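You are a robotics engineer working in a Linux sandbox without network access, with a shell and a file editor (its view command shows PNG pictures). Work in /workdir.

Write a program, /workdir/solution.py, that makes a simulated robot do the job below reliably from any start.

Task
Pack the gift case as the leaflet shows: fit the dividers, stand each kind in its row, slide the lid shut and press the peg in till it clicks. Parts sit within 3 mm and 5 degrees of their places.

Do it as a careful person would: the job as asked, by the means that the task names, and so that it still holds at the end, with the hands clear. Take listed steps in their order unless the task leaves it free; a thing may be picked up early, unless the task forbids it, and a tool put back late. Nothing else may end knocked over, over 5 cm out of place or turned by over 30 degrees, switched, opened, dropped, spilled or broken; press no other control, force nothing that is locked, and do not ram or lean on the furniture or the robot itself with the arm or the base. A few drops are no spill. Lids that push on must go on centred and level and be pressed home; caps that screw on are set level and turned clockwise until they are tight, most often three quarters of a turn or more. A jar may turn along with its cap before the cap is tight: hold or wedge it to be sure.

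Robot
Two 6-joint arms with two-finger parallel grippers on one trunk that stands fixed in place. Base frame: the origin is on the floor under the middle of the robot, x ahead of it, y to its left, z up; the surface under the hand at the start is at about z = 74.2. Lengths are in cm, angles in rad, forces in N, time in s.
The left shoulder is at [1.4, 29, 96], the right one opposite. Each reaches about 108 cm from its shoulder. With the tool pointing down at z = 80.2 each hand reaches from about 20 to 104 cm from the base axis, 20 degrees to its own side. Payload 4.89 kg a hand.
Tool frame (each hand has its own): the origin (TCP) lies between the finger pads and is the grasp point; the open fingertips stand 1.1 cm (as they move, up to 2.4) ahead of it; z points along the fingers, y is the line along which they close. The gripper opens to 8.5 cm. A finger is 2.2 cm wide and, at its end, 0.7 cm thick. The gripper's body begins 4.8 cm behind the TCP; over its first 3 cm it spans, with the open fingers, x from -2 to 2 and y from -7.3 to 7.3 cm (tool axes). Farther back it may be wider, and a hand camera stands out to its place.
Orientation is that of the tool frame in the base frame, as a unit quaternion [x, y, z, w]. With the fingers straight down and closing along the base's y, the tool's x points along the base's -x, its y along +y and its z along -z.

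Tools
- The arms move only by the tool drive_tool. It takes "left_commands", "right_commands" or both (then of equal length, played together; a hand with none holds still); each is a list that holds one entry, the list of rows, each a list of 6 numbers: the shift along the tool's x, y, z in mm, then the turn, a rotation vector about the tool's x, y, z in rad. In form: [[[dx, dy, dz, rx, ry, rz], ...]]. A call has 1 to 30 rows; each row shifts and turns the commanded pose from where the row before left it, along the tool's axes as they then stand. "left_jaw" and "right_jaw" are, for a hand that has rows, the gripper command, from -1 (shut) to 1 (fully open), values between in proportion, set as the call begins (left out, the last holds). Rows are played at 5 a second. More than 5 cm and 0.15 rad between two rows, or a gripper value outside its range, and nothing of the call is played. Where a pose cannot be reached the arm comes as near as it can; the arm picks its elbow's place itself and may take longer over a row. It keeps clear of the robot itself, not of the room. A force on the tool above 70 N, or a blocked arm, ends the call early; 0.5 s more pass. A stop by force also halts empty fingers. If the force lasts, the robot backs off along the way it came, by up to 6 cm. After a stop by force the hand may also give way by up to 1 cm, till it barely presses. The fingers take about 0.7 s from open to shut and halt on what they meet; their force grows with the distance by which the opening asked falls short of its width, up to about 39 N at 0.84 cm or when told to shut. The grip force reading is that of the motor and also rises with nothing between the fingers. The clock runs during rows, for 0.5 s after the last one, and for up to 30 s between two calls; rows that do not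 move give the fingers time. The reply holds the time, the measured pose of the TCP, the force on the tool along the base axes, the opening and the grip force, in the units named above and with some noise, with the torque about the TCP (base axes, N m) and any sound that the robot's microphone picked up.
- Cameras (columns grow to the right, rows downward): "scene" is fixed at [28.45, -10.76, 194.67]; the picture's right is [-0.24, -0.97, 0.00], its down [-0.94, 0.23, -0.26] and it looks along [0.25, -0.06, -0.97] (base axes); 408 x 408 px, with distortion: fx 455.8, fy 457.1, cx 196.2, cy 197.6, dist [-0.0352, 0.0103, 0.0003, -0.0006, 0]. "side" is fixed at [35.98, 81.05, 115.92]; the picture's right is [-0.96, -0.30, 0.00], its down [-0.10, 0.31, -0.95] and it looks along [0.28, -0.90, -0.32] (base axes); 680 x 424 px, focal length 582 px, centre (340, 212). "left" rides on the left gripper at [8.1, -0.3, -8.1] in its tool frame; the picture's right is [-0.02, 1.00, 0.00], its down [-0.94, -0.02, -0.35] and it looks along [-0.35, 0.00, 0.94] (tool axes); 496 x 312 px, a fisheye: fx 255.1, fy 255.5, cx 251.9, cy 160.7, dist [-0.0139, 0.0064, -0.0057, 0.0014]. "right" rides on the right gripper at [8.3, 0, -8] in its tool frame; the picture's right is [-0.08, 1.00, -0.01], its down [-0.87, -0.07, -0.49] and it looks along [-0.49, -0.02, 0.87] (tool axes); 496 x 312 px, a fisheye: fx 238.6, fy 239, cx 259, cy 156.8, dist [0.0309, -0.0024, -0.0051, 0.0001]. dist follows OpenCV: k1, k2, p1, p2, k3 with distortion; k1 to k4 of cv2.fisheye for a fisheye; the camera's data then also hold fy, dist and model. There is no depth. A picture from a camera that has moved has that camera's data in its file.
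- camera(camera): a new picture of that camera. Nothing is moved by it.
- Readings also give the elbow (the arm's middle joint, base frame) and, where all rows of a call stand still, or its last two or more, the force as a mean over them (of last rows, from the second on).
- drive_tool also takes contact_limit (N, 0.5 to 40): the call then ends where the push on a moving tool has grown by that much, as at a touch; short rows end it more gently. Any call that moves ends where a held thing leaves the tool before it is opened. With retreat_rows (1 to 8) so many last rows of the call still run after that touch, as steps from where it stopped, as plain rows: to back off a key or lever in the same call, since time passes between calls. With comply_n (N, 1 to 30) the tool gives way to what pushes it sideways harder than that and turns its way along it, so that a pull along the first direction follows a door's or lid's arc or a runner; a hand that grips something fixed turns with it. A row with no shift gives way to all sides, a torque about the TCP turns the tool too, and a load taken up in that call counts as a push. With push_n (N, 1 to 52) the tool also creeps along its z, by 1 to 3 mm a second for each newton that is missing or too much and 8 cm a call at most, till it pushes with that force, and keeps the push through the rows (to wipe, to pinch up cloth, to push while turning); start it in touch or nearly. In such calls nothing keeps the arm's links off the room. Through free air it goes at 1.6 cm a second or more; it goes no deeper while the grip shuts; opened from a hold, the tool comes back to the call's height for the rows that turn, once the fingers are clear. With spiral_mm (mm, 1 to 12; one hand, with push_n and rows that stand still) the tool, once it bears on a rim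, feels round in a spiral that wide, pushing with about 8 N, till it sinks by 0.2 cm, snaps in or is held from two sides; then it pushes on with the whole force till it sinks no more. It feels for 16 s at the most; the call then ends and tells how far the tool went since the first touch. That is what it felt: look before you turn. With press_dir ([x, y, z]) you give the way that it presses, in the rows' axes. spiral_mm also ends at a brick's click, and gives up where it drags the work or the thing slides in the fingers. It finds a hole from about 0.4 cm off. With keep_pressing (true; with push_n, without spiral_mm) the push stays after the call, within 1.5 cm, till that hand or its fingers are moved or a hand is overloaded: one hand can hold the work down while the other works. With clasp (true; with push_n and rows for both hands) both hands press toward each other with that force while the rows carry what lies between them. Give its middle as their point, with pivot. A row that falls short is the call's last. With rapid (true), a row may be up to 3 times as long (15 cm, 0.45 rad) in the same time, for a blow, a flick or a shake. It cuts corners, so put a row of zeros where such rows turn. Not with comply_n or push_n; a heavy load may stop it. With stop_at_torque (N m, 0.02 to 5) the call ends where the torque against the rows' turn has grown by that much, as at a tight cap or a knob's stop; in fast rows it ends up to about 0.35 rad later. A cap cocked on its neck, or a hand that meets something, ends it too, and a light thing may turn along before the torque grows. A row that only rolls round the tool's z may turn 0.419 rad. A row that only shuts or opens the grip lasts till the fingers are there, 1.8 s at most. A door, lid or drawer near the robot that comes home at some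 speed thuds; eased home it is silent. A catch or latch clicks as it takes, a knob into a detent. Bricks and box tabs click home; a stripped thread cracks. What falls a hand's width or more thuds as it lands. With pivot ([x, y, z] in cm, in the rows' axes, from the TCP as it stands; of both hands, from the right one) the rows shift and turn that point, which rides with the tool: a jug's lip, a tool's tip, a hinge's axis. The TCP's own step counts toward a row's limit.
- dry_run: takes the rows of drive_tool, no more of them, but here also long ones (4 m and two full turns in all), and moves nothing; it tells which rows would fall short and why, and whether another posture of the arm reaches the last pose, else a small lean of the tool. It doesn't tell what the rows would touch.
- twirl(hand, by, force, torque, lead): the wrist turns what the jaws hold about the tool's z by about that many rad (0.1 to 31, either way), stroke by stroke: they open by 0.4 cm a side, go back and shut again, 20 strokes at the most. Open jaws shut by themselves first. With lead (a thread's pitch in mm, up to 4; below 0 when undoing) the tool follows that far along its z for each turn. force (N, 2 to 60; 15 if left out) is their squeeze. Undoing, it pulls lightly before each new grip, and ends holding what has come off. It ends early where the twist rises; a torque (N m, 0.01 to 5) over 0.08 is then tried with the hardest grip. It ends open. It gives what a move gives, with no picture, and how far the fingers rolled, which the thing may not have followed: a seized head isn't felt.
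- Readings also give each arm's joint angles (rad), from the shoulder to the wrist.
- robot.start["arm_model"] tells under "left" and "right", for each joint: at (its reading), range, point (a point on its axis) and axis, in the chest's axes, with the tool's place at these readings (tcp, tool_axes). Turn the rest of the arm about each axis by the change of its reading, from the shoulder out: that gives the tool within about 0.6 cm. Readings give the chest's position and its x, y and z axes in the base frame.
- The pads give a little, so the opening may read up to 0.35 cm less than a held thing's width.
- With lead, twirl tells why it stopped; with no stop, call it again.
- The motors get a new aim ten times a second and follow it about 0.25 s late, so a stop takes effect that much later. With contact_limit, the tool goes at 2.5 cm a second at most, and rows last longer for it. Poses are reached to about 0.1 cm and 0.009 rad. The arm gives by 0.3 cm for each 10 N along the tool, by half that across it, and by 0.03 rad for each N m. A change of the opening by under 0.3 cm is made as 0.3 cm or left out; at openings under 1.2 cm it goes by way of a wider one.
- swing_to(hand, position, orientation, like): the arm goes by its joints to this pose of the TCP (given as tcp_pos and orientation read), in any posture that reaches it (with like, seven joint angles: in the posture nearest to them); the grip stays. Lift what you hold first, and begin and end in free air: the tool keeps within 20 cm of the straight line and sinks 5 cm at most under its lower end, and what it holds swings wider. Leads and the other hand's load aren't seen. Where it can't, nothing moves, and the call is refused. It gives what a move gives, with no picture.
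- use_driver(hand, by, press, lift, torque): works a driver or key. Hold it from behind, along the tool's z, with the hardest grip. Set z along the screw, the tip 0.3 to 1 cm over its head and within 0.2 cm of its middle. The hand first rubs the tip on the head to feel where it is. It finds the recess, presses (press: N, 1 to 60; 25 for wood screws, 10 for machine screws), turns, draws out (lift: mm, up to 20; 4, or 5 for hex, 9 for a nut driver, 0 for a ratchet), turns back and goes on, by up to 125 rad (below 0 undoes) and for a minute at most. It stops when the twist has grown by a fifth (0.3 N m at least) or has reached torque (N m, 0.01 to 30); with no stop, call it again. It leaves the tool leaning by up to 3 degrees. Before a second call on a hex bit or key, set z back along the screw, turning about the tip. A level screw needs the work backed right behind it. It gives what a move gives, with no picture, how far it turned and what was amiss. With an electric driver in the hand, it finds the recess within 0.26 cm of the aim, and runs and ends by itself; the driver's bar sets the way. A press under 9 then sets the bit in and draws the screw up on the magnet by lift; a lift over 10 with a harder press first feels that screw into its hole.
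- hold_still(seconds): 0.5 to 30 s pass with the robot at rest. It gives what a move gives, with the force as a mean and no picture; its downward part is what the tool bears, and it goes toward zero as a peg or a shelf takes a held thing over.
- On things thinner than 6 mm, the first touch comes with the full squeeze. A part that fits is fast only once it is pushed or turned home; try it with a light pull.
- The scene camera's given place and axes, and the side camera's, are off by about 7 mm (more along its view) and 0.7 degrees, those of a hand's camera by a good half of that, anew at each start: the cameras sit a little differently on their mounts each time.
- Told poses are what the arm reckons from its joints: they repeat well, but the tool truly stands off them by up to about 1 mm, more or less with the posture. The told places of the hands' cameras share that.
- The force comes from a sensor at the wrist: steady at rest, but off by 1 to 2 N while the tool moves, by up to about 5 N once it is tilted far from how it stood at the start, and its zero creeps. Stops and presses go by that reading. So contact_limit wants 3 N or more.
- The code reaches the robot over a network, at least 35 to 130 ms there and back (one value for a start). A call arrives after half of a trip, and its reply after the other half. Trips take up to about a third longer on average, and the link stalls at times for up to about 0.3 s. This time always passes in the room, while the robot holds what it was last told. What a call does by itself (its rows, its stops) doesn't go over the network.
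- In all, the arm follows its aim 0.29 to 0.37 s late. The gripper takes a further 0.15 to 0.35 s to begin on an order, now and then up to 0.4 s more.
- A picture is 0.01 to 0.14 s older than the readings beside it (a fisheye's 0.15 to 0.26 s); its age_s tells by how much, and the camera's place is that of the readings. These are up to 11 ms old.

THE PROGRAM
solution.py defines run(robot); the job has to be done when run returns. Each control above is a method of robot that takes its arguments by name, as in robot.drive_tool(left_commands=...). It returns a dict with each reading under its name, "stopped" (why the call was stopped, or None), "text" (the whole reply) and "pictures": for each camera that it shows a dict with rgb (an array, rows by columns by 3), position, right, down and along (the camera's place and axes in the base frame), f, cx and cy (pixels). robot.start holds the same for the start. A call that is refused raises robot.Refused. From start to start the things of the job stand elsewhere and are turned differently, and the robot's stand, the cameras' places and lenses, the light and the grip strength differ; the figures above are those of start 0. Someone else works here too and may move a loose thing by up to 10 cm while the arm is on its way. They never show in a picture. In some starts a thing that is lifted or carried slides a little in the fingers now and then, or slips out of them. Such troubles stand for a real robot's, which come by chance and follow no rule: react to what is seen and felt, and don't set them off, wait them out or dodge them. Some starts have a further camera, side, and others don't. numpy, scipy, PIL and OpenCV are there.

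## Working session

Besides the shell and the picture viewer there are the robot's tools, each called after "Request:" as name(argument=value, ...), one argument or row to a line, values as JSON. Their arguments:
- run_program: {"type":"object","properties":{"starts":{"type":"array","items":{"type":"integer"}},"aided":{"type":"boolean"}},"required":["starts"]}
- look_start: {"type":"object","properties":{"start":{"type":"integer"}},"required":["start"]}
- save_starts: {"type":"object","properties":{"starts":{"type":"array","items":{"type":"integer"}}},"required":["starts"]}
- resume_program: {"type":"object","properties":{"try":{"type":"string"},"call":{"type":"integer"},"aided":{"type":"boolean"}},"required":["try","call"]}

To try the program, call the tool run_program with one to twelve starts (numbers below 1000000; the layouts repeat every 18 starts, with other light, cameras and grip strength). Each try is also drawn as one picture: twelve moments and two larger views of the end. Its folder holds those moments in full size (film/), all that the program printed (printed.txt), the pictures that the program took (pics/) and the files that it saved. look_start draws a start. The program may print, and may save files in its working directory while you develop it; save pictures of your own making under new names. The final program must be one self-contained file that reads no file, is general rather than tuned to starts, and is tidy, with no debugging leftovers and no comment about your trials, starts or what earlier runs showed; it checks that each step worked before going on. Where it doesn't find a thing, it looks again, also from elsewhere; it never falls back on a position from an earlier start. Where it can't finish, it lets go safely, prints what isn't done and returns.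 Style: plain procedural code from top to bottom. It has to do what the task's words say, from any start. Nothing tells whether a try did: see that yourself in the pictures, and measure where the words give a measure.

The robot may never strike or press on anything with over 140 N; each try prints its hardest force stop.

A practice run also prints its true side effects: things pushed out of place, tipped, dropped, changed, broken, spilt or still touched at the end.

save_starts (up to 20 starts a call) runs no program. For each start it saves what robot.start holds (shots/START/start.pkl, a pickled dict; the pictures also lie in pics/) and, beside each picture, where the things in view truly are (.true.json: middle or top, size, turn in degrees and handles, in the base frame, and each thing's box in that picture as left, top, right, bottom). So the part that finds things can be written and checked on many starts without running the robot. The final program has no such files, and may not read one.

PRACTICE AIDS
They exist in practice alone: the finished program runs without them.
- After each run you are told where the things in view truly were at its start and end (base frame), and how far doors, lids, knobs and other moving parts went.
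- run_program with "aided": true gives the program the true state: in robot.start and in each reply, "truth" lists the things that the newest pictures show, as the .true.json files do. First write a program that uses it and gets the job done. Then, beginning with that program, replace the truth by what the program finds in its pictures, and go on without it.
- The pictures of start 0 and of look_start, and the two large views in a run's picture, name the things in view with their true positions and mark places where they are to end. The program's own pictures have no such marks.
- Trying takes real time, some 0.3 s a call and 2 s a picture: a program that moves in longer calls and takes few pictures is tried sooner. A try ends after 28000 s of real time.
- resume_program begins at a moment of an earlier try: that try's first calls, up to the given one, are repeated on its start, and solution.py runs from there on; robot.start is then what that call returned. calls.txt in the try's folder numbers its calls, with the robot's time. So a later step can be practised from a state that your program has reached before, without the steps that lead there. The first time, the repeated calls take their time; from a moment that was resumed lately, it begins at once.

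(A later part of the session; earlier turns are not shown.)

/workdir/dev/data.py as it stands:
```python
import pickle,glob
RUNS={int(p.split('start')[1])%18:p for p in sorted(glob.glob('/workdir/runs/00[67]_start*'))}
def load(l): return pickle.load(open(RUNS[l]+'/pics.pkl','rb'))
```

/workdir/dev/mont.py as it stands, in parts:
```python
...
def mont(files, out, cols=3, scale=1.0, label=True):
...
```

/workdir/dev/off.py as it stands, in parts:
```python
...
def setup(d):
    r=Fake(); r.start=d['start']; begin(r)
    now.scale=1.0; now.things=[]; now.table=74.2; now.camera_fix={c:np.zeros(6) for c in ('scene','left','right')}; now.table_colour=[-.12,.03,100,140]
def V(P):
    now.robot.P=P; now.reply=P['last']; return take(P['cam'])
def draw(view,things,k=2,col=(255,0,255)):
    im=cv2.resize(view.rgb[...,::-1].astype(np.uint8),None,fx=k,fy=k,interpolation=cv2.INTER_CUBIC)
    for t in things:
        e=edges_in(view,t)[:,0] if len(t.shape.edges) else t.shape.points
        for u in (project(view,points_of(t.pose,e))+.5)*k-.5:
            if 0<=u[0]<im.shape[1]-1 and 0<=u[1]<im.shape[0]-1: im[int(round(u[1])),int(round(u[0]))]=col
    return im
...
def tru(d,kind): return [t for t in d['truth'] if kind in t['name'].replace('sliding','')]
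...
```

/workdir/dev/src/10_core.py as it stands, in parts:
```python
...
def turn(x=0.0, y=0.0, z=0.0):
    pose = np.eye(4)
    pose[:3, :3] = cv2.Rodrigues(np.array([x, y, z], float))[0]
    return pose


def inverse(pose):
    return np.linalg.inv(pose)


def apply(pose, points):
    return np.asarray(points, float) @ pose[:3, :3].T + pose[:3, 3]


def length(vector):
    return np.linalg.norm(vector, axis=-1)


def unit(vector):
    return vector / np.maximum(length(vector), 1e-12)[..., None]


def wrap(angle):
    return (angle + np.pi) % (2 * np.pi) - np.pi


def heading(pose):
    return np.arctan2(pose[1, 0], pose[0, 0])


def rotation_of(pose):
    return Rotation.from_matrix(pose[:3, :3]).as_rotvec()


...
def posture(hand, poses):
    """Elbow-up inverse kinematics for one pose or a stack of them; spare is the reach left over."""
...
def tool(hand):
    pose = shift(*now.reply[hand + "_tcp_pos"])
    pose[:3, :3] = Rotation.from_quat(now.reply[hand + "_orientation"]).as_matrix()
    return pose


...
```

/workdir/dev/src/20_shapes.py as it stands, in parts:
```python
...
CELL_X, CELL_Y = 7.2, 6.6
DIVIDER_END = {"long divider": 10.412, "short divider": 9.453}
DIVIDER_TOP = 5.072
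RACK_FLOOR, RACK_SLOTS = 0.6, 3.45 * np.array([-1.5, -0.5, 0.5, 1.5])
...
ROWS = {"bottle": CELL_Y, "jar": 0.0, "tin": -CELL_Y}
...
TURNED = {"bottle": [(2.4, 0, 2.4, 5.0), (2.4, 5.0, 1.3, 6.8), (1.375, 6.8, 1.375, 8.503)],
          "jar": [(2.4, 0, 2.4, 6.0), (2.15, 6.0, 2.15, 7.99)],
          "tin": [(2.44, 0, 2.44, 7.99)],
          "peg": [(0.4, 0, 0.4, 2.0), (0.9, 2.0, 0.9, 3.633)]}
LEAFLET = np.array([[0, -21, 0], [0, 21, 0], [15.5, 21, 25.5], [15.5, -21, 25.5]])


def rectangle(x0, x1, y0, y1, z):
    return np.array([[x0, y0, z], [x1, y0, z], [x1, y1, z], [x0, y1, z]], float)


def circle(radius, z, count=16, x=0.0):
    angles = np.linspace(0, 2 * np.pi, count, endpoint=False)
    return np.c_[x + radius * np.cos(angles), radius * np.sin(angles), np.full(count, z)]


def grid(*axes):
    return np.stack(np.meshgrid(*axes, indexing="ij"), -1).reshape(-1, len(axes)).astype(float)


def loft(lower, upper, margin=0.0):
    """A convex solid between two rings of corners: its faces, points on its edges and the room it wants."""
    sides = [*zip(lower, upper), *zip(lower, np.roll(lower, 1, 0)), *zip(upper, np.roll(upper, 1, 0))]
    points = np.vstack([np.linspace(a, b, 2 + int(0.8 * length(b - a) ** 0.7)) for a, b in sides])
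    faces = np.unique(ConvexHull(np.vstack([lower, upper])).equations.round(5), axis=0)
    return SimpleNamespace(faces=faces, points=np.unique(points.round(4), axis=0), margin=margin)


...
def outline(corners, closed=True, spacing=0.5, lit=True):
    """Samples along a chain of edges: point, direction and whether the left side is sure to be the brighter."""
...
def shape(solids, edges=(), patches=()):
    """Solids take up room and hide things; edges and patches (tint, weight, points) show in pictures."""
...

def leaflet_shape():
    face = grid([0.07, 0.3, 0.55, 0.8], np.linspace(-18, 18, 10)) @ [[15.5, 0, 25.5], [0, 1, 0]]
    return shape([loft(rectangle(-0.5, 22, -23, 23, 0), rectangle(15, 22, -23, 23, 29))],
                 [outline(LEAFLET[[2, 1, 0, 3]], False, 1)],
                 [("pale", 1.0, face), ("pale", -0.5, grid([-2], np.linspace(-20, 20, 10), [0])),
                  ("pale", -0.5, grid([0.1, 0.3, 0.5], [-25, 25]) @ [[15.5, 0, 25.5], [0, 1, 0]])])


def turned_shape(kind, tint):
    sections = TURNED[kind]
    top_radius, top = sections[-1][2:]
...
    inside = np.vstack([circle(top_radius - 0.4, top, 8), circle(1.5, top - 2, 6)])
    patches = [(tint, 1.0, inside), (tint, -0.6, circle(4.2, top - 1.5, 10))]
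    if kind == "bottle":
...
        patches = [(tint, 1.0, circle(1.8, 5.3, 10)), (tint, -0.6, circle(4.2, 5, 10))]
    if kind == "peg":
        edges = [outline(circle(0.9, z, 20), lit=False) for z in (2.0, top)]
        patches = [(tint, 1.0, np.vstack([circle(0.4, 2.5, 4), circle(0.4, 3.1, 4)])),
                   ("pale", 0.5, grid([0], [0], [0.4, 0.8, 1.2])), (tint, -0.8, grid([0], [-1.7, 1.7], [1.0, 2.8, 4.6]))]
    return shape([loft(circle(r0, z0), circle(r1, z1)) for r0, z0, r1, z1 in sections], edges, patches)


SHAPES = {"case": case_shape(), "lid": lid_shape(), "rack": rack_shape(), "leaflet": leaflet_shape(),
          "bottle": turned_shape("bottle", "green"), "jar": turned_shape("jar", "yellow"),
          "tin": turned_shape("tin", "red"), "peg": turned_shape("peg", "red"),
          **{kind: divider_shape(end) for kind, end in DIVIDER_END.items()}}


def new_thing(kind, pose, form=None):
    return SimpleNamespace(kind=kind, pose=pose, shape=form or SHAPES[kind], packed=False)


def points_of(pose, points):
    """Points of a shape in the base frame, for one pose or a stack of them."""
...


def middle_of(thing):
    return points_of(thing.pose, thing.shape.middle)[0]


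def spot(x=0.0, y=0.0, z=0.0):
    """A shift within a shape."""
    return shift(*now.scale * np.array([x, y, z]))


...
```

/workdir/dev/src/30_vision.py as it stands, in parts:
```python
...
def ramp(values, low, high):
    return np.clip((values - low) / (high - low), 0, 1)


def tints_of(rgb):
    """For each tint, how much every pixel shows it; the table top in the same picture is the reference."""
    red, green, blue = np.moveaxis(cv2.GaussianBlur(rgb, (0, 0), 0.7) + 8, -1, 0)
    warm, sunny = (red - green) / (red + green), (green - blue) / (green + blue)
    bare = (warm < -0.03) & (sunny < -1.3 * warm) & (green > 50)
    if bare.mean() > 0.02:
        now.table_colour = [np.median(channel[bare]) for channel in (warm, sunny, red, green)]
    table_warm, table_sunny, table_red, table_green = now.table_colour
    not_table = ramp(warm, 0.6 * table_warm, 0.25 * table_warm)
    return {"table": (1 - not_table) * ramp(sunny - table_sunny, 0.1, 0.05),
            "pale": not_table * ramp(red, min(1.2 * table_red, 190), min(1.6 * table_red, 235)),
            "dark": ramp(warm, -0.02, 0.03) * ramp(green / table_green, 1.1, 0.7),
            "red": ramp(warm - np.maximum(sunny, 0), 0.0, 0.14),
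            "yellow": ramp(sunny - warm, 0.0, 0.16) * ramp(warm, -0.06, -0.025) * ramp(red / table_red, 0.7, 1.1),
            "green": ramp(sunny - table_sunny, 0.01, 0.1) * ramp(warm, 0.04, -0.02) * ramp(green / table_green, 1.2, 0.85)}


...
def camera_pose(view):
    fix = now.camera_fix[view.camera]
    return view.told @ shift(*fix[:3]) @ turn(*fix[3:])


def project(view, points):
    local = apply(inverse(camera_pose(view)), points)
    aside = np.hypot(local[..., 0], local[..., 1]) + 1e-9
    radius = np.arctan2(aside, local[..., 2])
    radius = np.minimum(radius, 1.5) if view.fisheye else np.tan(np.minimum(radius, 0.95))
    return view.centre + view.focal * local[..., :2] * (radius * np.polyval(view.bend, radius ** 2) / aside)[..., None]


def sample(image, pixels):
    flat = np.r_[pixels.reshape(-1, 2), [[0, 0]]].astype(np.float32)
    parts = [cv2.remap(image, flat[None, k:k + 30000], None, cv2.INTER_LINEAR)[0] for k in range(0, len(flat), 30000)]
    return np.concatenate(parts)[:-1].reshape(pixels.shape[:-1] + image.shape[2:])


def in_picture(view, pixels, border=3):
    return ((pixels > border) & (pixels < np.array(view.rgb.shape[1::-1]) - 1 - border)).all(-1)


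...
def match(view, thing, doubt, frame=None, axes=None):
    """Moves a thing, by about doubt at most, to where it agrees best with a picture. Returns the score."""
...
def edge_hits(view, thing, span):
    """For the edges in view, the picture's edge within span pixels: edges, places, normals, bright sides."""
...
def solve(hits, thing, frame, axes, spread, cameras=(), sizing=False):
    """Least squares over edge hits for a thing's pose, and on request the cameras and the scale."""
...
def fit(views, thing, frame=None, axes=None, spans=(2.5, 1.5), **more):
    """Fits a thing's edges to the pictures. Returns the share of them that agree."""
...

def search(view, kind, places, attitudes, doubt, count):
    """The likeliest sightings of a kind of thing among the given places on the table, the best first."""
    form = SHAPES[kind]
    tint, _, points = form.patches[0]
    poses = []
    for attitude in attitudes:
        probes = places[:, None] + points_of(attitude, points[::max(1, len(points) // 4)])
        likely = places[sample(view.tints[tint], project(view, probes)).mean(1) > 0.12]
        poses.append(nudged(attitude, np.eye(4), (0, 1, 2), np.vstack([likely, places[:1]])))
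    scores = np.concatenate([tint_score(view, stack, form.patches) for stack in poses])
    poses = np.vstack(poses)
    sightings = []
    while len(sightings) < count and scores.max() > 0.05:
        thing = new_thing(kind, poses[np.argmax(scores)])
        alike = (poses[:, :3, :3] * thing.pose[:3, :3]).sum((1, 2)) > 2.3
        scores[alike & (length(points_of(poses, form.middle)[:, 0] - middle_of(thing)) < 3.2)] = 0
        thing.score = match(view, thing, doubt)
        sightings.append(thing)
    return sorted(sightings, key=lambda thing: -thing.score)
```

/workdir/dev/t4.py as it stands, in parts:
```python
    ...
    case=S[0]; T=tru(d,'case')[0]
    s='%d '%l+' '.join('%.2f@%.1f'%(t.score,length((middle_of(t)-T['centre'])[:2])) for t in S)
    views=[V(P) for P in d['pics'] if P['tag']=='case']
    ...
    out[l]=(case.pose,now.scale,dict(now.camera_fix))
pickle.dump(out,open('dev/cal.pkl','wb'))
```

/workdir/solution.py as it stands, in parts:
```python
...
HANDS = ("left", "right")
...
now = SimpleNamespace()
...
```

```bash
cd /workdir && cat > dev/t7.py <<'E'
exec(open('/workdir/dev/off.py').read())
np.set_printoptions(precision=3)
for l in [9,17]:
    d=load(l); setup(d)
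    for h in HANDS:
        M0=None
        for P in d['pics']:
            if P['cam']==h and P['tag'] in('survey','case'):
                v=V(P); M=inverse(tool(h))@v.told; M0=M if M0 is None else M0; e=inverse(M0)@M
                print(l,h,P['tag'],P['age_s'],e[:3,3],rotation_of(e)*57,np.array(P['last'][h+'_joint angles']),'%.1f'%posture(h,tool(h)).spare)
E
python3 dev/t7.py
```

```text
9 left survey 0.188 [-0.  0. -0.] [0. 0. 0.] [-0.274 -0.581  0.     1.981  1.4    1.571 -0.274] 36.8
9 left case 0.167 [-0.008  0.002 -0.037] [-0.054  0.099 -0.073] [ 0.232  0.937  0.     0.476  1.51   1.557 -0.164] 2.3
9 left case 0.172 [-0.004 -0.023 -0.008] [-0.03   0.106  0.013] [0.258 1.019 0.    0.468 1.583 1.555 1.269] 2.3
9 left case 0.188 [0.01  0.028 0.   ] [ 0.032 -0.043  0.005] [ 0.188  0.56   0.     1.545  2.693  1.463 -0.166] 23.2
9 left case 0.194 [ 0.023 -0.002 -0.02 ] [-0.015  0.055  0.006] [ 0.213  1.019  0.     0.469  1.588  1.55  -1.581] 2.3
9 right survey 0.226 [-0.  0.  0.] [ 0.  0. -0.] [-0.278 -0.586  0.     1.984  1.403  1.566 -0.278] 36.9
9 right case 0.204 [-0.032  0.008 -0.027] [-0.141  0.134  0.051] [ 0.372  0.869  0.     0.71   1.873  1.522 -0.159] 5.1
9 right case 0.206 [ 0.007 -0.027 -0.02 ] [-0.15   0.132  0.136] [ 0.356  1.004  0.     0.59   1.887  1.517 -1.573] 3.6
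9 right case 0.221 [-0.011 -0.049 -0.011] [-0.274  0.196  0.01 ] [ 0.349  0.703  0.     1.3    2.592  1.466 -0.152] 16.6
9 right case 0.223 [-0.031 -0.054 -0.02 ] [-0.233  0.121 -0.04 ] [0.403 1.004 0.    0.592 1.894 1.534 1.269] 3.5
17 left survey 0.219 [-0. -0.  0.] [-0. -0.  0.] [-0.276 -0.581  0.     1.981  1.4    1.571 -0.276] 36.8
17 left case 0.204 [ 0.027 -0.021 -0.045] [-0.114 -0.002  0.036] [ 0.236  0.234  0.     1.566  1.794  1.571 -0.229] 23.7
17 left case 0.206 [0.015 0.002 0.011] [-0.002  0.028  0.091] [0.297 0.475 0.    1.356 1.635 1.606 1.236] 18.1
17 left case 0.218 [-0.011 -0.009  0.001] [0.04  0.089 0.065] [ 0.096 -0.068  0.     2.375  2.875  1.367 -0.312] 51.0
17 left case 0.21 [ 0.01  -0.001  0.034] [-0.055  0.051  0.045] [ 0.236  0.478  0.     1.351  1.632  1.613 -1.623] 17.9
17 right survey 0.201 [-0. -0. -0.] [0. 0. 0.] [-0.283 -0.585  0.     1.983  1.401  1.564 -0.279] 36.9
17 right case 0.193 [-0.014 -0.03  -0.049] [-0.21   0.051  0.118] [ 0.625  0.674  0.     0.918  1.587  1.571 -0.176] 8.4
17 right case 0.205 [-0.026 -0.016  0.001] [-0.166  0.138  0.076] [ 0.62   1.018  0.     0.417  1.243  1.607 -1.576] 1.8
17 right case 0.207 [-0.027  0.007  0.008] [-0.115  0.064  0.116] [ 0.552  0.33   0.     1.913  2.827  1.431 -0.206] 34.5
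17 right case 0.185 [-0.029 -0.018 -0.034] [-0.173  0.106  0.055] [0.665 1.033 0.    0.384 1.215 1.599 1.272] 1.5
```

```bash
cd /workdir
cat >> dev/src/20_shapes.py <<'E'

def distances(thing, points):
    """How far points lie outside each solid of a thing; the solids count along the first axis."""
    local = (apply(inverse(thing.pose), points) / now.scale).astype(np.float32)
    return now.scale * np.array([(np.tensordot(solid.faces[:, :3].astype(np.float32), local, (1, -1)).T + solid.faces[:, 3]).T.max(0)
                                 for solid in thing.shape.solids])


def room_at(points, things):
    return np.min([np.full(np.shape(points)[:-1], 99.0)] + [distances(thing, points).min(0) for thing in things], 0)


def inside_table(points):
    """How far points lie inside the table's outline."""
    return -(np.asarray(points)[..., :2] @ now.table_edges[:, :2].T + now.table_edges[:, 2]).max(-1)

E
cat > dev/t8.py <<'E'
exec(open('/workdir/dev/off.py').read())
import pickle
C=pickle.load(open('dev/cal.pkl','rb')); ims=[]
def plan_of(view):
    xs,ys=np.arange(5,165,.5),np.arange(-130,110,.5)
    cells=grid(xs,ys,[now.table]).reshape(len(xs),len(ys),3)
    px=project(view,cells); seen=in_picture(view,px); eye=camera_pose(view)[:3,3]; rays=unit(cells-eye)
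    for h in HANDS:
        a=posture(h,tool(h))
        for p in outline([tool(h)[:3,3],a.wrist,a.knuckle,a.forearm_end,a.elbow],False,6)[:,:3]: seen&=length(np.cross(rays,p-eye))>10
    return cells,seen,sample(view.tints['table'],px)>.5
for l in map(int,sys.argv[1:]):
    d=load(l); setup(d); t0=time.time(); pose,now.scale,now.camera_fix=C[l]; case=new_thing('case',pose); now.table=pose[2,3]; now.things=[case]
    sv=V(d['pics'][0]); t=new_thing('case',pose); match(sv,t,3,axes=(0,1,5)); q=solve([edge_hits(sv,t,2)],case,np.eye(4),(),1,cameras=['scene'])
    cells,seen,bare=plan_of(sv)
    n,lab,st,_=cv2.connectedComponentsWithStats(cv2.morphologyEx((bare&seen).astype(np.uint8),cv2.MORPH_OPEN,np.ones((5,5))))
    top=lab==1+np.argmax(st[1:,4]); H=ConvexHull(cells[top][:,:2]); now.table_edges=H.equations
    s='%d q%.2f'%(l,q)
    def places(step,room):
        P=grid(np.arange(10,135,step),np.arange(-110,90,step),[now.table]); P=P[inside_table(P)>-3]
        return P[room_at(P+[0,0,.3],now.things)>room]
    Z=lambda n,full=2*np.pi:[turn(z=a) for a in np.arange(n)*full/n]
    for kind,st,room,att,doubt in [('leaflet',1.5,1,[turn(z=a) for a in np.arange(-1.2,1.2,.12)],1.5),('lid',1.5,7,Z(36),1.5),('rack',1.2,4,Z(18,np.pi),1.2)]:
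        S=search(sv,kind,places(st,room),att,doubt,6); now.things.append(S[0]); s+=' %s %.2f/%.2f'%(kind,S[0].score,S[1].score)
        if kind=='lid': T=tru(d,'lid')[0]; s+=' (%.1f %.0f)'%(length((middle_of(S[0])-T['centre'])[:2]),np.degrees(wrap(heading(S[0].pose)-np.radians(T['yaw']))))
    rack=now.things[-1]; s+=' (%.1f)'%length((middle_of(rack)-np.mean([t['centre'] for t in tru(d,'divider')],0))[:2])
    now.things+=[new_thing('long divider',rack.pose@spot(0,y,RACK_FLOOR)) for y in RACK_SLOTS]
    P=places(.5,1.5); S=sorted([t for k in ROWS for t in search(sv,k,P,Z(1),1,8)],key=lambda t:-t.score); good=[];bad=[0]; err=0
    for t in S:
        if room_at(middle_of(t),now.things)<1.5: continue
        e=min(length((middle_of(t)-T['centre'])[:2]) for T in tru(d,t.kind))
        if e<1.5: now.things.append(t); good.append((round(t.score,2),t.kind)); err=max(err,e)
        else: bad.append(t.score)
    s+=' goods %d min %.2f %s bad %.2f err %.1f'%(len(good),*min(good),max(bad),err)
    S=search(sv,'peg',places(.5,.3),[a@spot(0,0,.9)@turn(y=np.pi/2) for a in Z(16)],.6,6); T=tru(d,'peg')[0]
    s+=' peg '+' '.join('%.2f@%.1f'%(t.score,length((middle_of(t)-T['centre'])[:2])) for t in S[:3]); now.things.append(S[0])
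    print(s,'%.0f'%np.degrees(wrap(np.arctan2(S[0].pose[1,2],S[0].pose[0,2])-np.radians(T['yaw']))),'%.0fs'%(time.time()-t0))
    im=draw(sv,now.things,2); cv2.polylines(im,[np.int32(2*project(sv,np.c_[H.points[H.vertices],np.full(len(H.vertices),now.table)]))],True,(0,255,255)); ims.append(im)
    pickle.dump((now.camera_fix,[(t.kind,t.pose) for t in now.things],now.table_edges),open(f'dev/sv{l}.pkl','wb'))
mont(ims[:4],'v/a.png',2)
E
python3 dev/t8.py $(seq 0 17)
```

```text
0 q0.91 leaflet 0.99/0.99 lid 1.51/1.39 (0.2 -0) rack 1.44/1.37 (0.5) goods 9 min 1.25 tin bad 1.07 err 0.4 peg 1.76@0.4 0.22@64.2 0.06@65.9 75 2sTraceback (most recent call last):
  File "/workdir/dev/t8.py", line 38, in <module>
    im=draw(sv,now.things,2); cv2.polylines(im,[np.int32(2*project(sv,np.c_[H.points[H.vertices],np.full(len(H.vertices),now.table)]))],True,(0,255,255)); ims.append(im)
  File "<string>", line 18, in draw
  File "/workdir/dev/src/20_shapes.py", line 143, in points_of
    return now.scale * np.reshape(points, (-1, 3)) @ np.swapaxes(pose[..., :3, :3], -1, -2) + pose[..., None, :3, 3]
                       ~~~~~~~~~~^^^^^^^^^^^^^^^^^
    return _wrapfunc(a, 'reshape', shape, order=order)
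    return bound(*args, **kwds)
ValueError: cannot reshape array of size 226 into shape (3)
```

View /workdir/v/a.png

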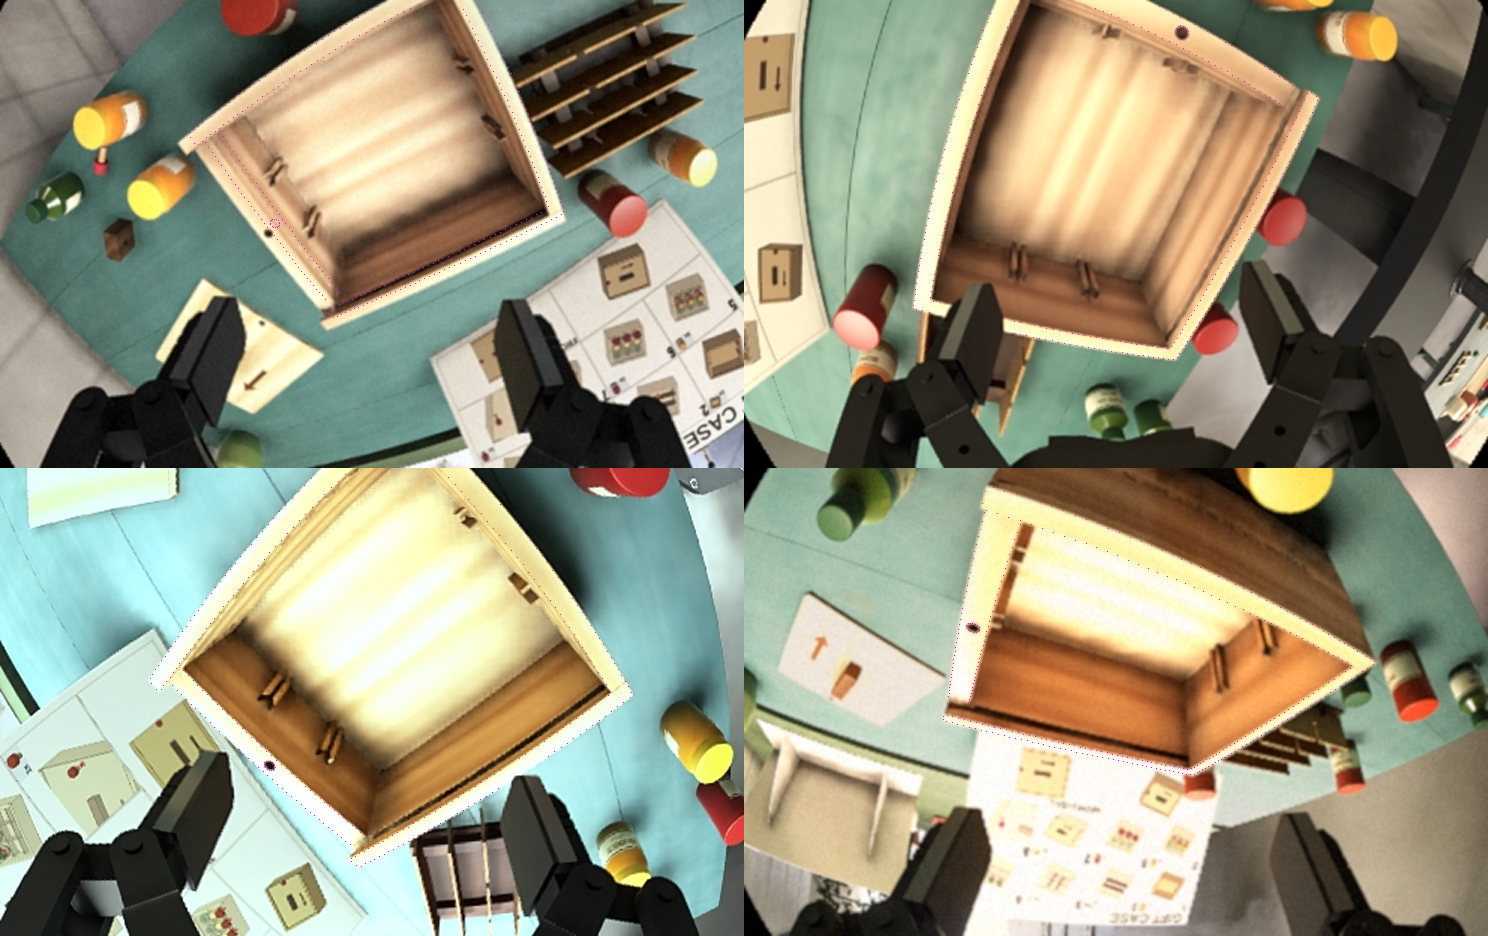

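```bash
cd /workdir && sed -i 's/edges_in(view,t)\[:,0\]/edges_in(view,t)[:,:3]/' dev/off.py && sed -i "s/bad=\[0\]/bad=[(0,)]/; s/else: bad.append(t.score)/else: bad.append((round(float(t.score),2),t.kind,middle_of(t)[:2].round().tolist()))/; s/bad %.2f err/bad %s err/" dev/t8.py && python3 dev/t8.py $(seq 0 17)
```

```text
0 q0.91 leaflet 0.99/0.99 lid 1.51/1.39 (0.2 -0) rack 1.44/1.37 (0.5) goods 9 min 1.25 tin bad (1.07, 'jar', [98.0, -76.0]) err 0.4 peg 1.76@0.4 0.22@64.2 0.06@65.9 75 2s
1 q0.90 leaflet 0.95/0.93 lid 1.75/1.50 (0.1 0) rack 1.49/1.15 (0.1) goods 8 min 1.37 bottle bad (0.88, 'bottle', [102.0, -45.0]) err 0.3 peg 1.89@0.1 0.20@63.3 0.15@30.1 82 2s
2 q0.92 leaflet 0.81/0.70 lid 1.77/1.71 (0.1 -0) rack 1.35/1.20 (0.6) goods 9 min 1.40 bottle bad (1.22, 'tin', [59.0, -37.0]) err 0.4 peg 1.76@0.2 1.27@42.3 1.26@53.3 -73 2s
3 q0.91 leaflet 0.94/0.91 lid 1.63/1.39 (0.1 0) rack 1.52/1.52 (0.3) goods 9 min 1.33 jar bad (0.83, 'bottle', [116.0, -37.0]) err 0.3 peg 1.48@0.2 0.07@48.4 0.03@51.2 -84 2s
4 q0.90 leaflet 0.93/0.84 lid 1.55/1.44 (0.1 -1) rack 1.43/1.21 (0.5) goods 9 min 1.41 bottle bad (0.84, 'bottle', [120.0, -38.0]) err 0.4 peg 1.85@0.3 0.20@45.6 0.18@44.7 -76 2s
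5 q0.94 leaflet 0.62/0.62 lid 0.42/0.40 (54.5 78) rack 1.58/1.25 (0.3) goods 9 min 1.36 bottle bad (0.97, 'tin', [105.0, -71.0]) err 0.4 peg 1.55@57.0 1.39@55.1 1.30@55.2 -103 2s
6 q0.94 leaflet 0.98/0.98 lid 1.78/1.51 (0.1 -0) rack 1.55/1.36 (0.1) goods 9 min 1.45 bottle bad (0.93, 'bottle', [107.0, -58.0]) err 0.4 peg 1.95@0.2 0.09@47.6 0.09@73.6 -88 2s
7 q0.90 leaflet 0.99/0.99 lid 1.71/1.49 (0.1 -0) rack 1.36/1.20 (0.4) goods 9 min 1.22 bottle bad (0.98, 'bottle', [102.0, -64.0]) err 0.2 peg 1.94@0.1 0.18@15.4 0.15@15.6 -77 2s
8 q0.94 leaflet 0.91/0.89 lid 1.71/1.71 (0.3 1) rack 1.48/1.24 (0.6) goods 9 min 0.72 tin bad (0.91, 'bottle', [100.0, -53.0]) err 0.4 peg 1.02@2.1 0.20@5.8 0.03@6.2 -154 2s
9 q0.90 leaflet 0.50/0.49 lid 0.43/0.42 (32.7 -146) rack 1.44/1.30 (0.4) goods 8 min 1.10 jar bad (1.05, 'tin', [76.0, -28.0]) err 0.6 peg 0.21@30.2 0.17@84.1 0.16@84.7 -108 2s
10 q0.96 leaflet 0.92/0.90 lid 1.65/1.47 (0.3 -0) rack 1.37/1.26 (0.2) goods 9 min 1.08 jar bad (0.83, 'bottle', [70.0, -99.0]) err 0.2 peg 0.22@69.9 0.18@71.3 0.00@65.3 15 2s
11 q0.90 leaflet 0.81/0.76 lid 1.59/1.33 (0.2 0) rack 1.41/1.26 (0.2) goods 8 min 0.88 tin bad (1.07, 'bottle', [111.0, -38.0]) err 0.4 peg 1.34@0.2 1.08@2.1 1.03@1.4 78 2s
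12 q0.98 leaflet 0.98/0.97 lid 1.64/1.50 (0.3 -0) rack 1.18/1.07 (0.3) goods 9 min 1.35 bottle bad (1.1, 'tin', [122.0, -24.0]) err 0.3 peg 1.40@49.7 1.16@27.8 1.16@28.0 136 2s
13 q0.97 leaflet 0.95/0.87 lid 1.74/1.74 (0.2 -1) rack 1.45/1.22 (0.6) goods 9 min 1.26 bottle bad (0.97, 'bottle', [115.0, -67.0]) err 0.5 peg 0.11@71.7 0.09@96.6 0.08@71.7 74 2s
14 q0.95 leaflet 0.94/0.93 lid 1.74/1.48 (0.1 0) rack 1.48/1.26 (0.3) goods 9 min 1.32 bottle bad (1.02, 'bottle', [108.0, -48.0]) err 0.3 peg 1.76@0.2 1.20@60.8 0.30@72.3 -76 2s
15 q0.96 leaflet 0.94/0.91 lid 1.46/1.35 (0.2 -0) rack 1.16/1.10 (0.3) goods 9 min 1.42 bottle bad (0.74, 'tin', [66.0, -48.0]) err 0.2 peg 1.92@0.2 1.27@10.7 0.26@36.7 -78 2s
16 q0.91 leaflet 0.96/0.91 lid 1.75/1.75 (0.2 0) rack 1.47/1.37 (0.4) goods 9 min 1.21 tin bad (0.93, 'bottle', [109.0, -52.0]) err 0.4 peg 1.64@0.4 0.24@89.2 0.12@54.8 2 2s
17 q0.94 leaflet 0.93/0.92 lid 1.14/1.01 (0.2 -1) rack 1.34/1.16 (0.5) goods 9 min 0.70 tin bad (1.07, 'bottle', [106.0, 75.0]) err 0.5 peg 0.22@77.9 0.00@60.3 0.00@59.6 -85 2s
```

```bash
cd /workdir && sed -i "s/im=draw(sv,now.things,2); cv2.polylines(im,\[np.int32(2\*project/im=draw(sv,now.things,1); cv2.polylines(im,[np.int32(project/; s/ims.append(im)/ims+=[im]+[np.uint8(255*np.dstack([sv.tints[k] for k in ks])) for ks in (('table','pale','dark'),('yellow','green','red'))]/; s/mont(ims\[:4\],'v\/a.png',2)/mont(ims[:12],'v\/a.png',3)/" dev/t8.py && python3 dev/t8.py 5 9 11 17 >/dev/null
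```

```text
(no output)
```

View /workdir/v/a.png

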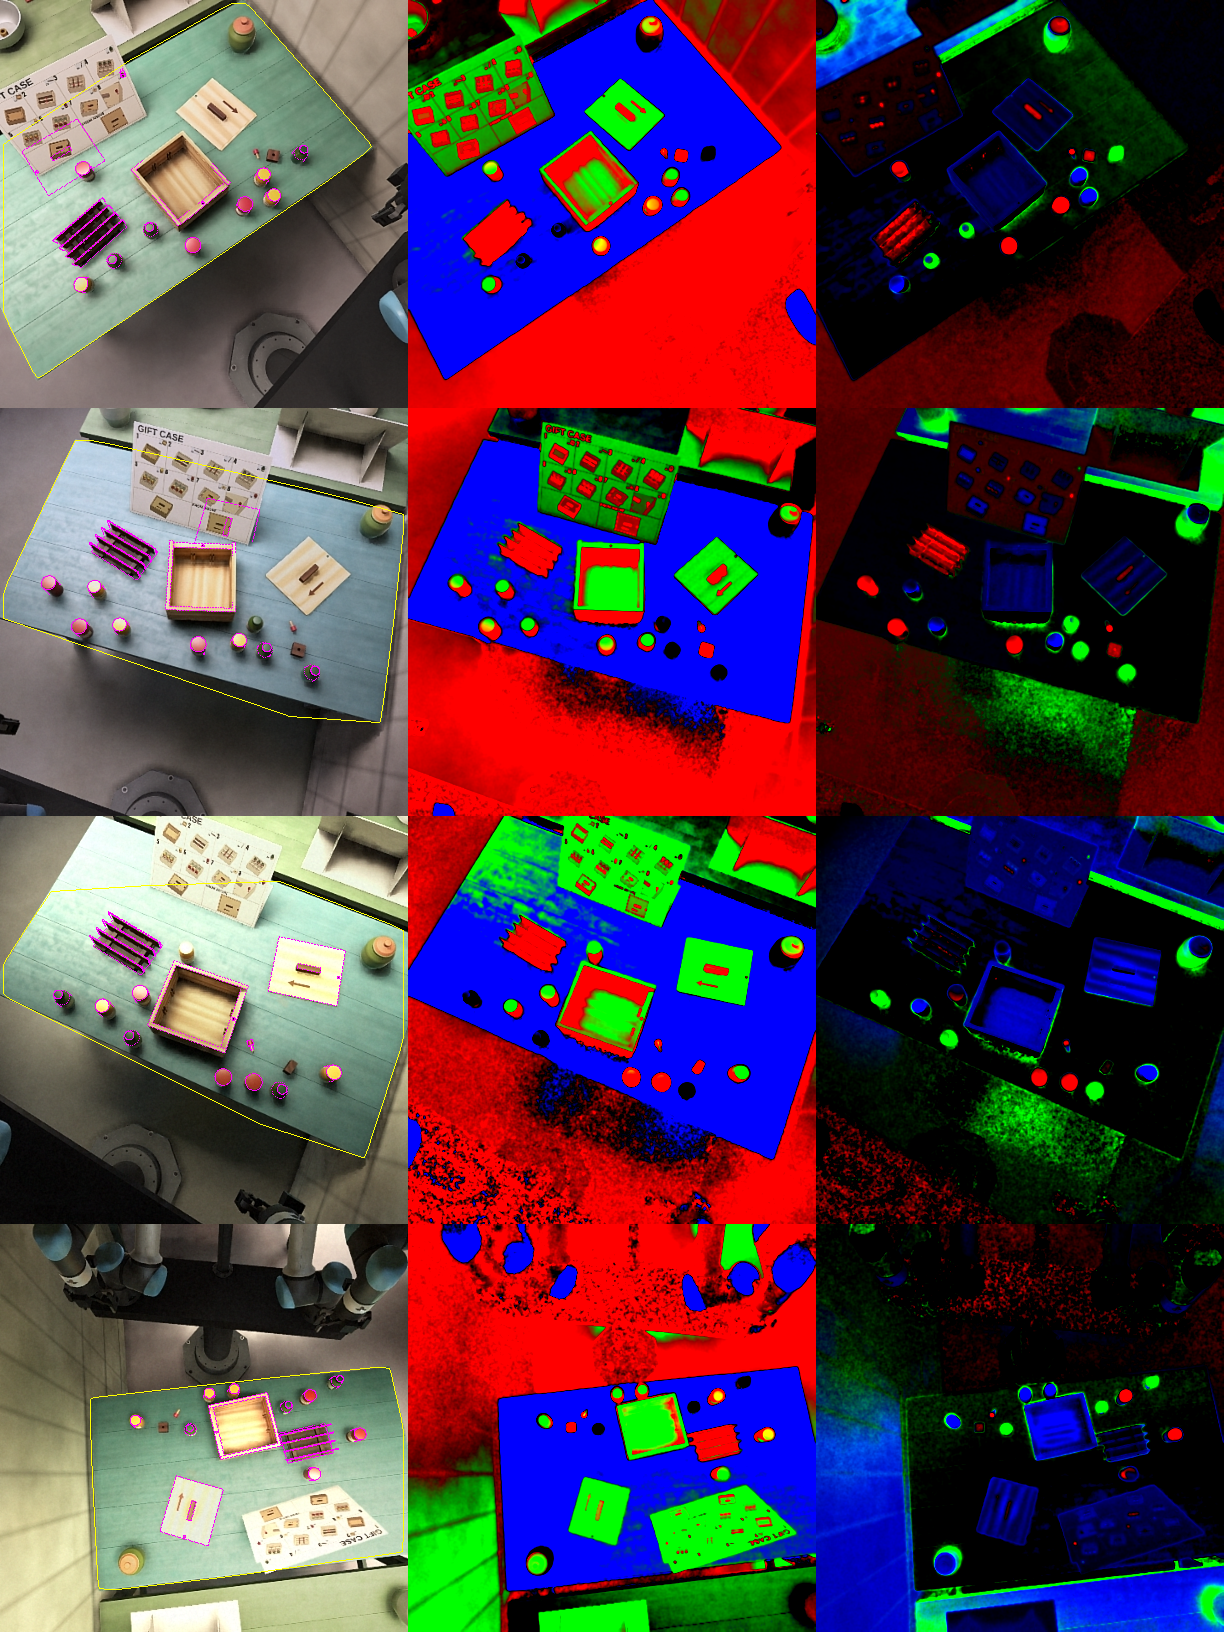

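```bash
cd /workdir && python3 - <<'E'
p='dev/src/20_shapes.py'; s=open(p).read()
a=s.index("def leaflet_shape"); b=s.index("SHAPES =")
s=s[:a]+'''def leaflet_shape():
    slope = [[15.5, 0, 25.5], [0, 1, 0]]
    return shape([loft(rectangle(0, 22, -21, 21, 0), rectangle(17, 22, -21, 21, 28), 1.0)],
                 [outline(np.array([[1, 21], [0, 21], [0, -21], [1, -21]]) @ slope, False, 1)],
                 [("pale", 1.0, grid([0.07, 0.3, 0.55, 0.8], np.linspace(-18, 18, 10)) @ slope),
                  ("table", 0.5, grid([-2], np.linspace(-20, 20, 10), [0])),
                  ("table", 0.5, grid([0.1, 0.25, 0.4], [-25, 25]) @ slope)])


def turned_shape(kind, tint):
    sections = TURNED[kind]
    top_radius, top = sections[-1][2:]
    edges = [outline(circle(top_radius, top, 48), lit=False)]
    if kind == "peg":
        edges = [outline(circle(0.9, z, 20), lit=False) for z in (2.0, top)]
        patches = [(tint, 1.0, np.vstack([circle(0.4, 2.5, 4), circle(0.4, 3.1, 4)])),
                   ("pale", 0.5, grid([0], [0], [0.4, 0.8, 1.2])), ("table", 0.5, grid([0], [-1.7, 1.7], [0.2, 1.2, 4.6])),
                   (tint, -0.8, grid([0], [-1.7, 1.7], [1.0, 2.8, 4.6]))]
    else:
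        inside, around = circle(1.8, 5.3, 10), circle(4.0, 6, 10)
        patches = [(tint, 1.0, inside)]
        if kind == "bottle":
            edges.append(outline(circle(2.4, 5.0, 24), lit=False))
        else:
            patches = [("pale", 0.4, circle(top_radius - 0.5, top, 8)), (tint, 0.6, circle(1.9, 6.0, 12))]
        patches += [("table", -0.4, inside), ("table", 0.4, around), (tint, -0.4, around)]
    return shape([loft(circle(r0, z0), circle(r1, z1)) for r0, z0, r1, z1 in sections], edges, patches)


'''+s[b:]
s=s.replace("LEAFLET = np.array([[0, -21, 0], [0, 21, 0], [15.5, 21, 25.5], [15.5, -21, 25.5]])\n","")
open(p,'w').write(s)
p='dev/src/30_vision.py'; s=open(p).read()
s=s.replace("ramp(sunny - table_sunny, 0.1, 0.05),","ramp(sunny - table_sunny, 0.1, 0.05) * ramp(green / table_green, 0.2, 0.35),")
s=s.replace("min(1.2 * table_red, 190), min(1.6 * table_red, 235)","min(table_red, 190), min(1.45 * table_red, 235)")
s=s.replace('''    poses = []
    for attitude in attitudes:
        probes = places[:, None] + points_of(attitude, points[::max(1, len(points) // 4)])
        likely = places[sample(view.tints[tint], project(view, probes)).mean(1) > 0.12]
''','''    open_to_question = unexplained(view) * view.tints[tint]
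    poses = []
    for attitude in attitudes:
        probes = places[:, None] + points_of(attitude, points[::max(1, len(points) // 4)])
        likely = places[sample(open_to_question, project(view, probes)).mean(1) > 0.2]
''')
s=s.replace('''def search(''','''def unexplained(view):
    """A mask of the picture without the things that are known."""
    mask = np.ones(view.rgb.shape[:2], np.uint8)
    for thing in now.things:
        for solid in thing.shape.solids:
            pixels = project(view, points_of(thing.pose, solid.points))
            cv2.fillConvexPoly(mask, cv2.convexHull(pixels.round().astype(np.int32)), 0)
    return cv2.erode(mask, np.ones((3, 3)))


def search(''')
s=s.replace("        thing.score = match(view, thing, doubt)\n","        thing.score = match(view, thing, doubt) + fit([view], thing, spans=(1.5,))\n")
open(p,'w').write(s)
p='dev/t8.py'; s=open(p).read()
s=s.replace("[('leaflet',1.5,1,[turn(z=a) for a in np.arange(-1.2,1.2,.12)],1.5),('lid',1.5,7,Z(36),1.5),","[('lid',1.5,7,Z(36),1.5),('leaflet',1.5,1,[turn(z=a) for a in np.arange(-1.2,1.2,.12)],1.5),").replace("px)>.5","px)>.9")
open(p,'w').write(s)
E
python3 dev/t8.py $(seq 0 17)
```

```text
0 q0.91 lid 2.16/2.03 (0.3 0) leaflet 1.94/1.70 rack 0.53/0.47 (70.2) goods 4 min 2.63 bottle bad (1.72, 'bottle', [113.0, -37.0]) err 0.4 peg 3.16@0.3 2.33@1.2 2.26@2.1 74 2s
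1 q0.90 lid 2.60/2.39 (0.1 0) leaflet 3.05/2.57 rack 2.22/1.85 (0.3) goods 9 min 2.23 bottle bad (1.56, 'jar', [108.0, -46.0]) err 0.3 peg 2.99@0.1 2.11@1.8 2.07@1.4 74 2s
2 q0.92 lid 2.65/2.58 (0.1 -0) leaflet 2.73/2.60 rack 2.13/1.82 (0.4) goods 9 min 2.48 bottle bad (1.57, 'tin', [99.0, -65.0]) err 0.3 peg 3.19@0.0 2.31@1.5 2.11@2.0 -74 2s
3 q0.91 lid 2.60/2.28 (0.2 0) leaflet 2.98/2.96 rack 2.15/2.15 (0.2) goods 9 min 2.33 bottle bad (1.47, 'bottle', [118.0, -36.0]) err 0.2 peg 2.81@0.2 2.28@1.8 2.15@2.0 -87 2s
4 q0.90 lid 2.14/2.12 (0.0 180) leaflet 3.06/2.96 rack 1.94/1.73 (0.1) goods 9 min 2.44 bottle bad (1.47, 'jar', [106.0, -51.0]) err 0.3 peg 3.12@0.2 2.15@2.0 2.04@1.8 -74 2s
5 q0.93 lid 2.68/2.36 (0.2 -0) leaflet 2.74/2.72 rack 2.25/1.86 (0.2) goods 9 min 2.48 bottle bad (1.51, 'tin', [104.0, -71.0]) err 0.4 peg 2.79@0.3 2.28@1.1 2.16@1.7 74 3s
6 q0.94 lid 2.50/2.25 (0.1 0) leaflet 3.23/3.22 rack 2.29/2.00 (0.1) goods 9 min 2.42 bottle bad (1.45, 'bottle', [107.0, -61.0]) err 0.4 peg 3.17@0.2 2.22@1.6 2.03@2.1 -87 3s
7 q0.90 lid 2.33/2.06 (0.0 -0) leaflet 3.31/3.27 rack 2.01/1.80 (0.4) goods 9 min 2.21 bottle bad (1.51, 'bottle', [102.0, -63.0]) err 0.2 peg 3.30@0.1 2.28@2.0 2.20@1.5 -77 3s
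8 q0.94 lid 2.40/2.19 (0.4 1) leaflet 3.08/2.81 rack 2.22/1.92 (0.4) goods 9 min 2.08 tin bad (2.12, 'jar', [86.0, 6.0]) err 0.4 peg 2.90@0.2 2.41@1.5 2.26@1.5 0 2s
9 q0.90 lid 2.66/2.32 (0.5 -0) leaflet 1.87/1.82 rack 0.74/0.59 (99.7) goods 7 min 2.64 bottle bad (1.62, 'tin', [134.0, -1.0]) err 0.5 peg 2.94@0.3 2.40@2.0 2.09@1.6 -79 2s
10 q0.96 lid 2.41/2.25 (0.2 -0) leaflet 3.12/3.09 rack 1.96/1.79 (0.2) goods 9 min 2.24 tin bad (2.24, 'jar', [105.0, -18.0]) err 0.3 peg 2.99@0.1 2.33@64.8 2.26@63.6 -4 2s
11 q0.90 lid 2.22/2.05 (0.2 0) leaflet 2.48/2.37 rack 0.73/0.59 (100.3) goods 4 min 2.27 jar bad (1.7, 'bottle', [111.0, -38.0]) err 0.3 peg 2.93@0.0 2.28@2.0 2.12@1.4 77 2s
12 q0.98 lid 2.32/2.18 (0.3 -0) leaflet 2.84/2.71 rack 1.86/1.68 (0.0) goods 9 min 2.39 bottle bad (1.83, 'tin', [123.0, -25.0]) err 0.5 peg 2.72@0.2 2.00@51.9 1.85@50.7 75 3s
13 q0.97 lid 2.61/2.60 (0.1 -1) leaflet 2.52/1.92 rack 1.56/0.93 (7.4) goods 6 min 2.24 bottle bad (1.67, 'bottle', [115.0, -67.0]) err 0.3 peg 2.74@0.2 2.10@1.9 2.06@1.5 -74 2s
14 q0.95 lid 2.55/2.29 (0.2 0) leaflet 3.01/2.89 rack 2.28/1.93 (0.3) goods 9 min 2.09 bottle bad (1.48, 'bottle', [107.0, -49.0]) err 0.2 peg 3.19@0.1 2.18@1.9 2.10@2.0 -76 2s
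15 q0.97 lid 2.08/1.97 (0.0 -0) leaflet 3.10/3.07 rack 2.03/1.96 (0.3) goods 9 min 2.48 bottle bad (1.2, 'jar', [99.0, -87.0]) err 0.2 peg 3.17@0.0 2.06@1.6 1.98@2.1 -77 2s
16 q0.91 lid 2.65/2.35 (0.3 0) leaflet 2.94/2.76 rack 2.28/2.13 (0.4) goods 9 min 2.38 bottle bad (1.53, 'jar', [115.0, -54.0]) err 0.3 peg 3.22@0.3 2.21@1.3 2.14@1.9 3 3s
17 q0.95 lid 0.80/0.64 (10.8 1) leaflet 3.14/2.97 rack 1.58/1.29 (3.8) goods 4 min 2.12 tin bad (1.7, 'jar', [117.0, -22.0]) err 0.3 peg 2.92@0.3 2.03@1.8 2.01@1.6 79 2s
```

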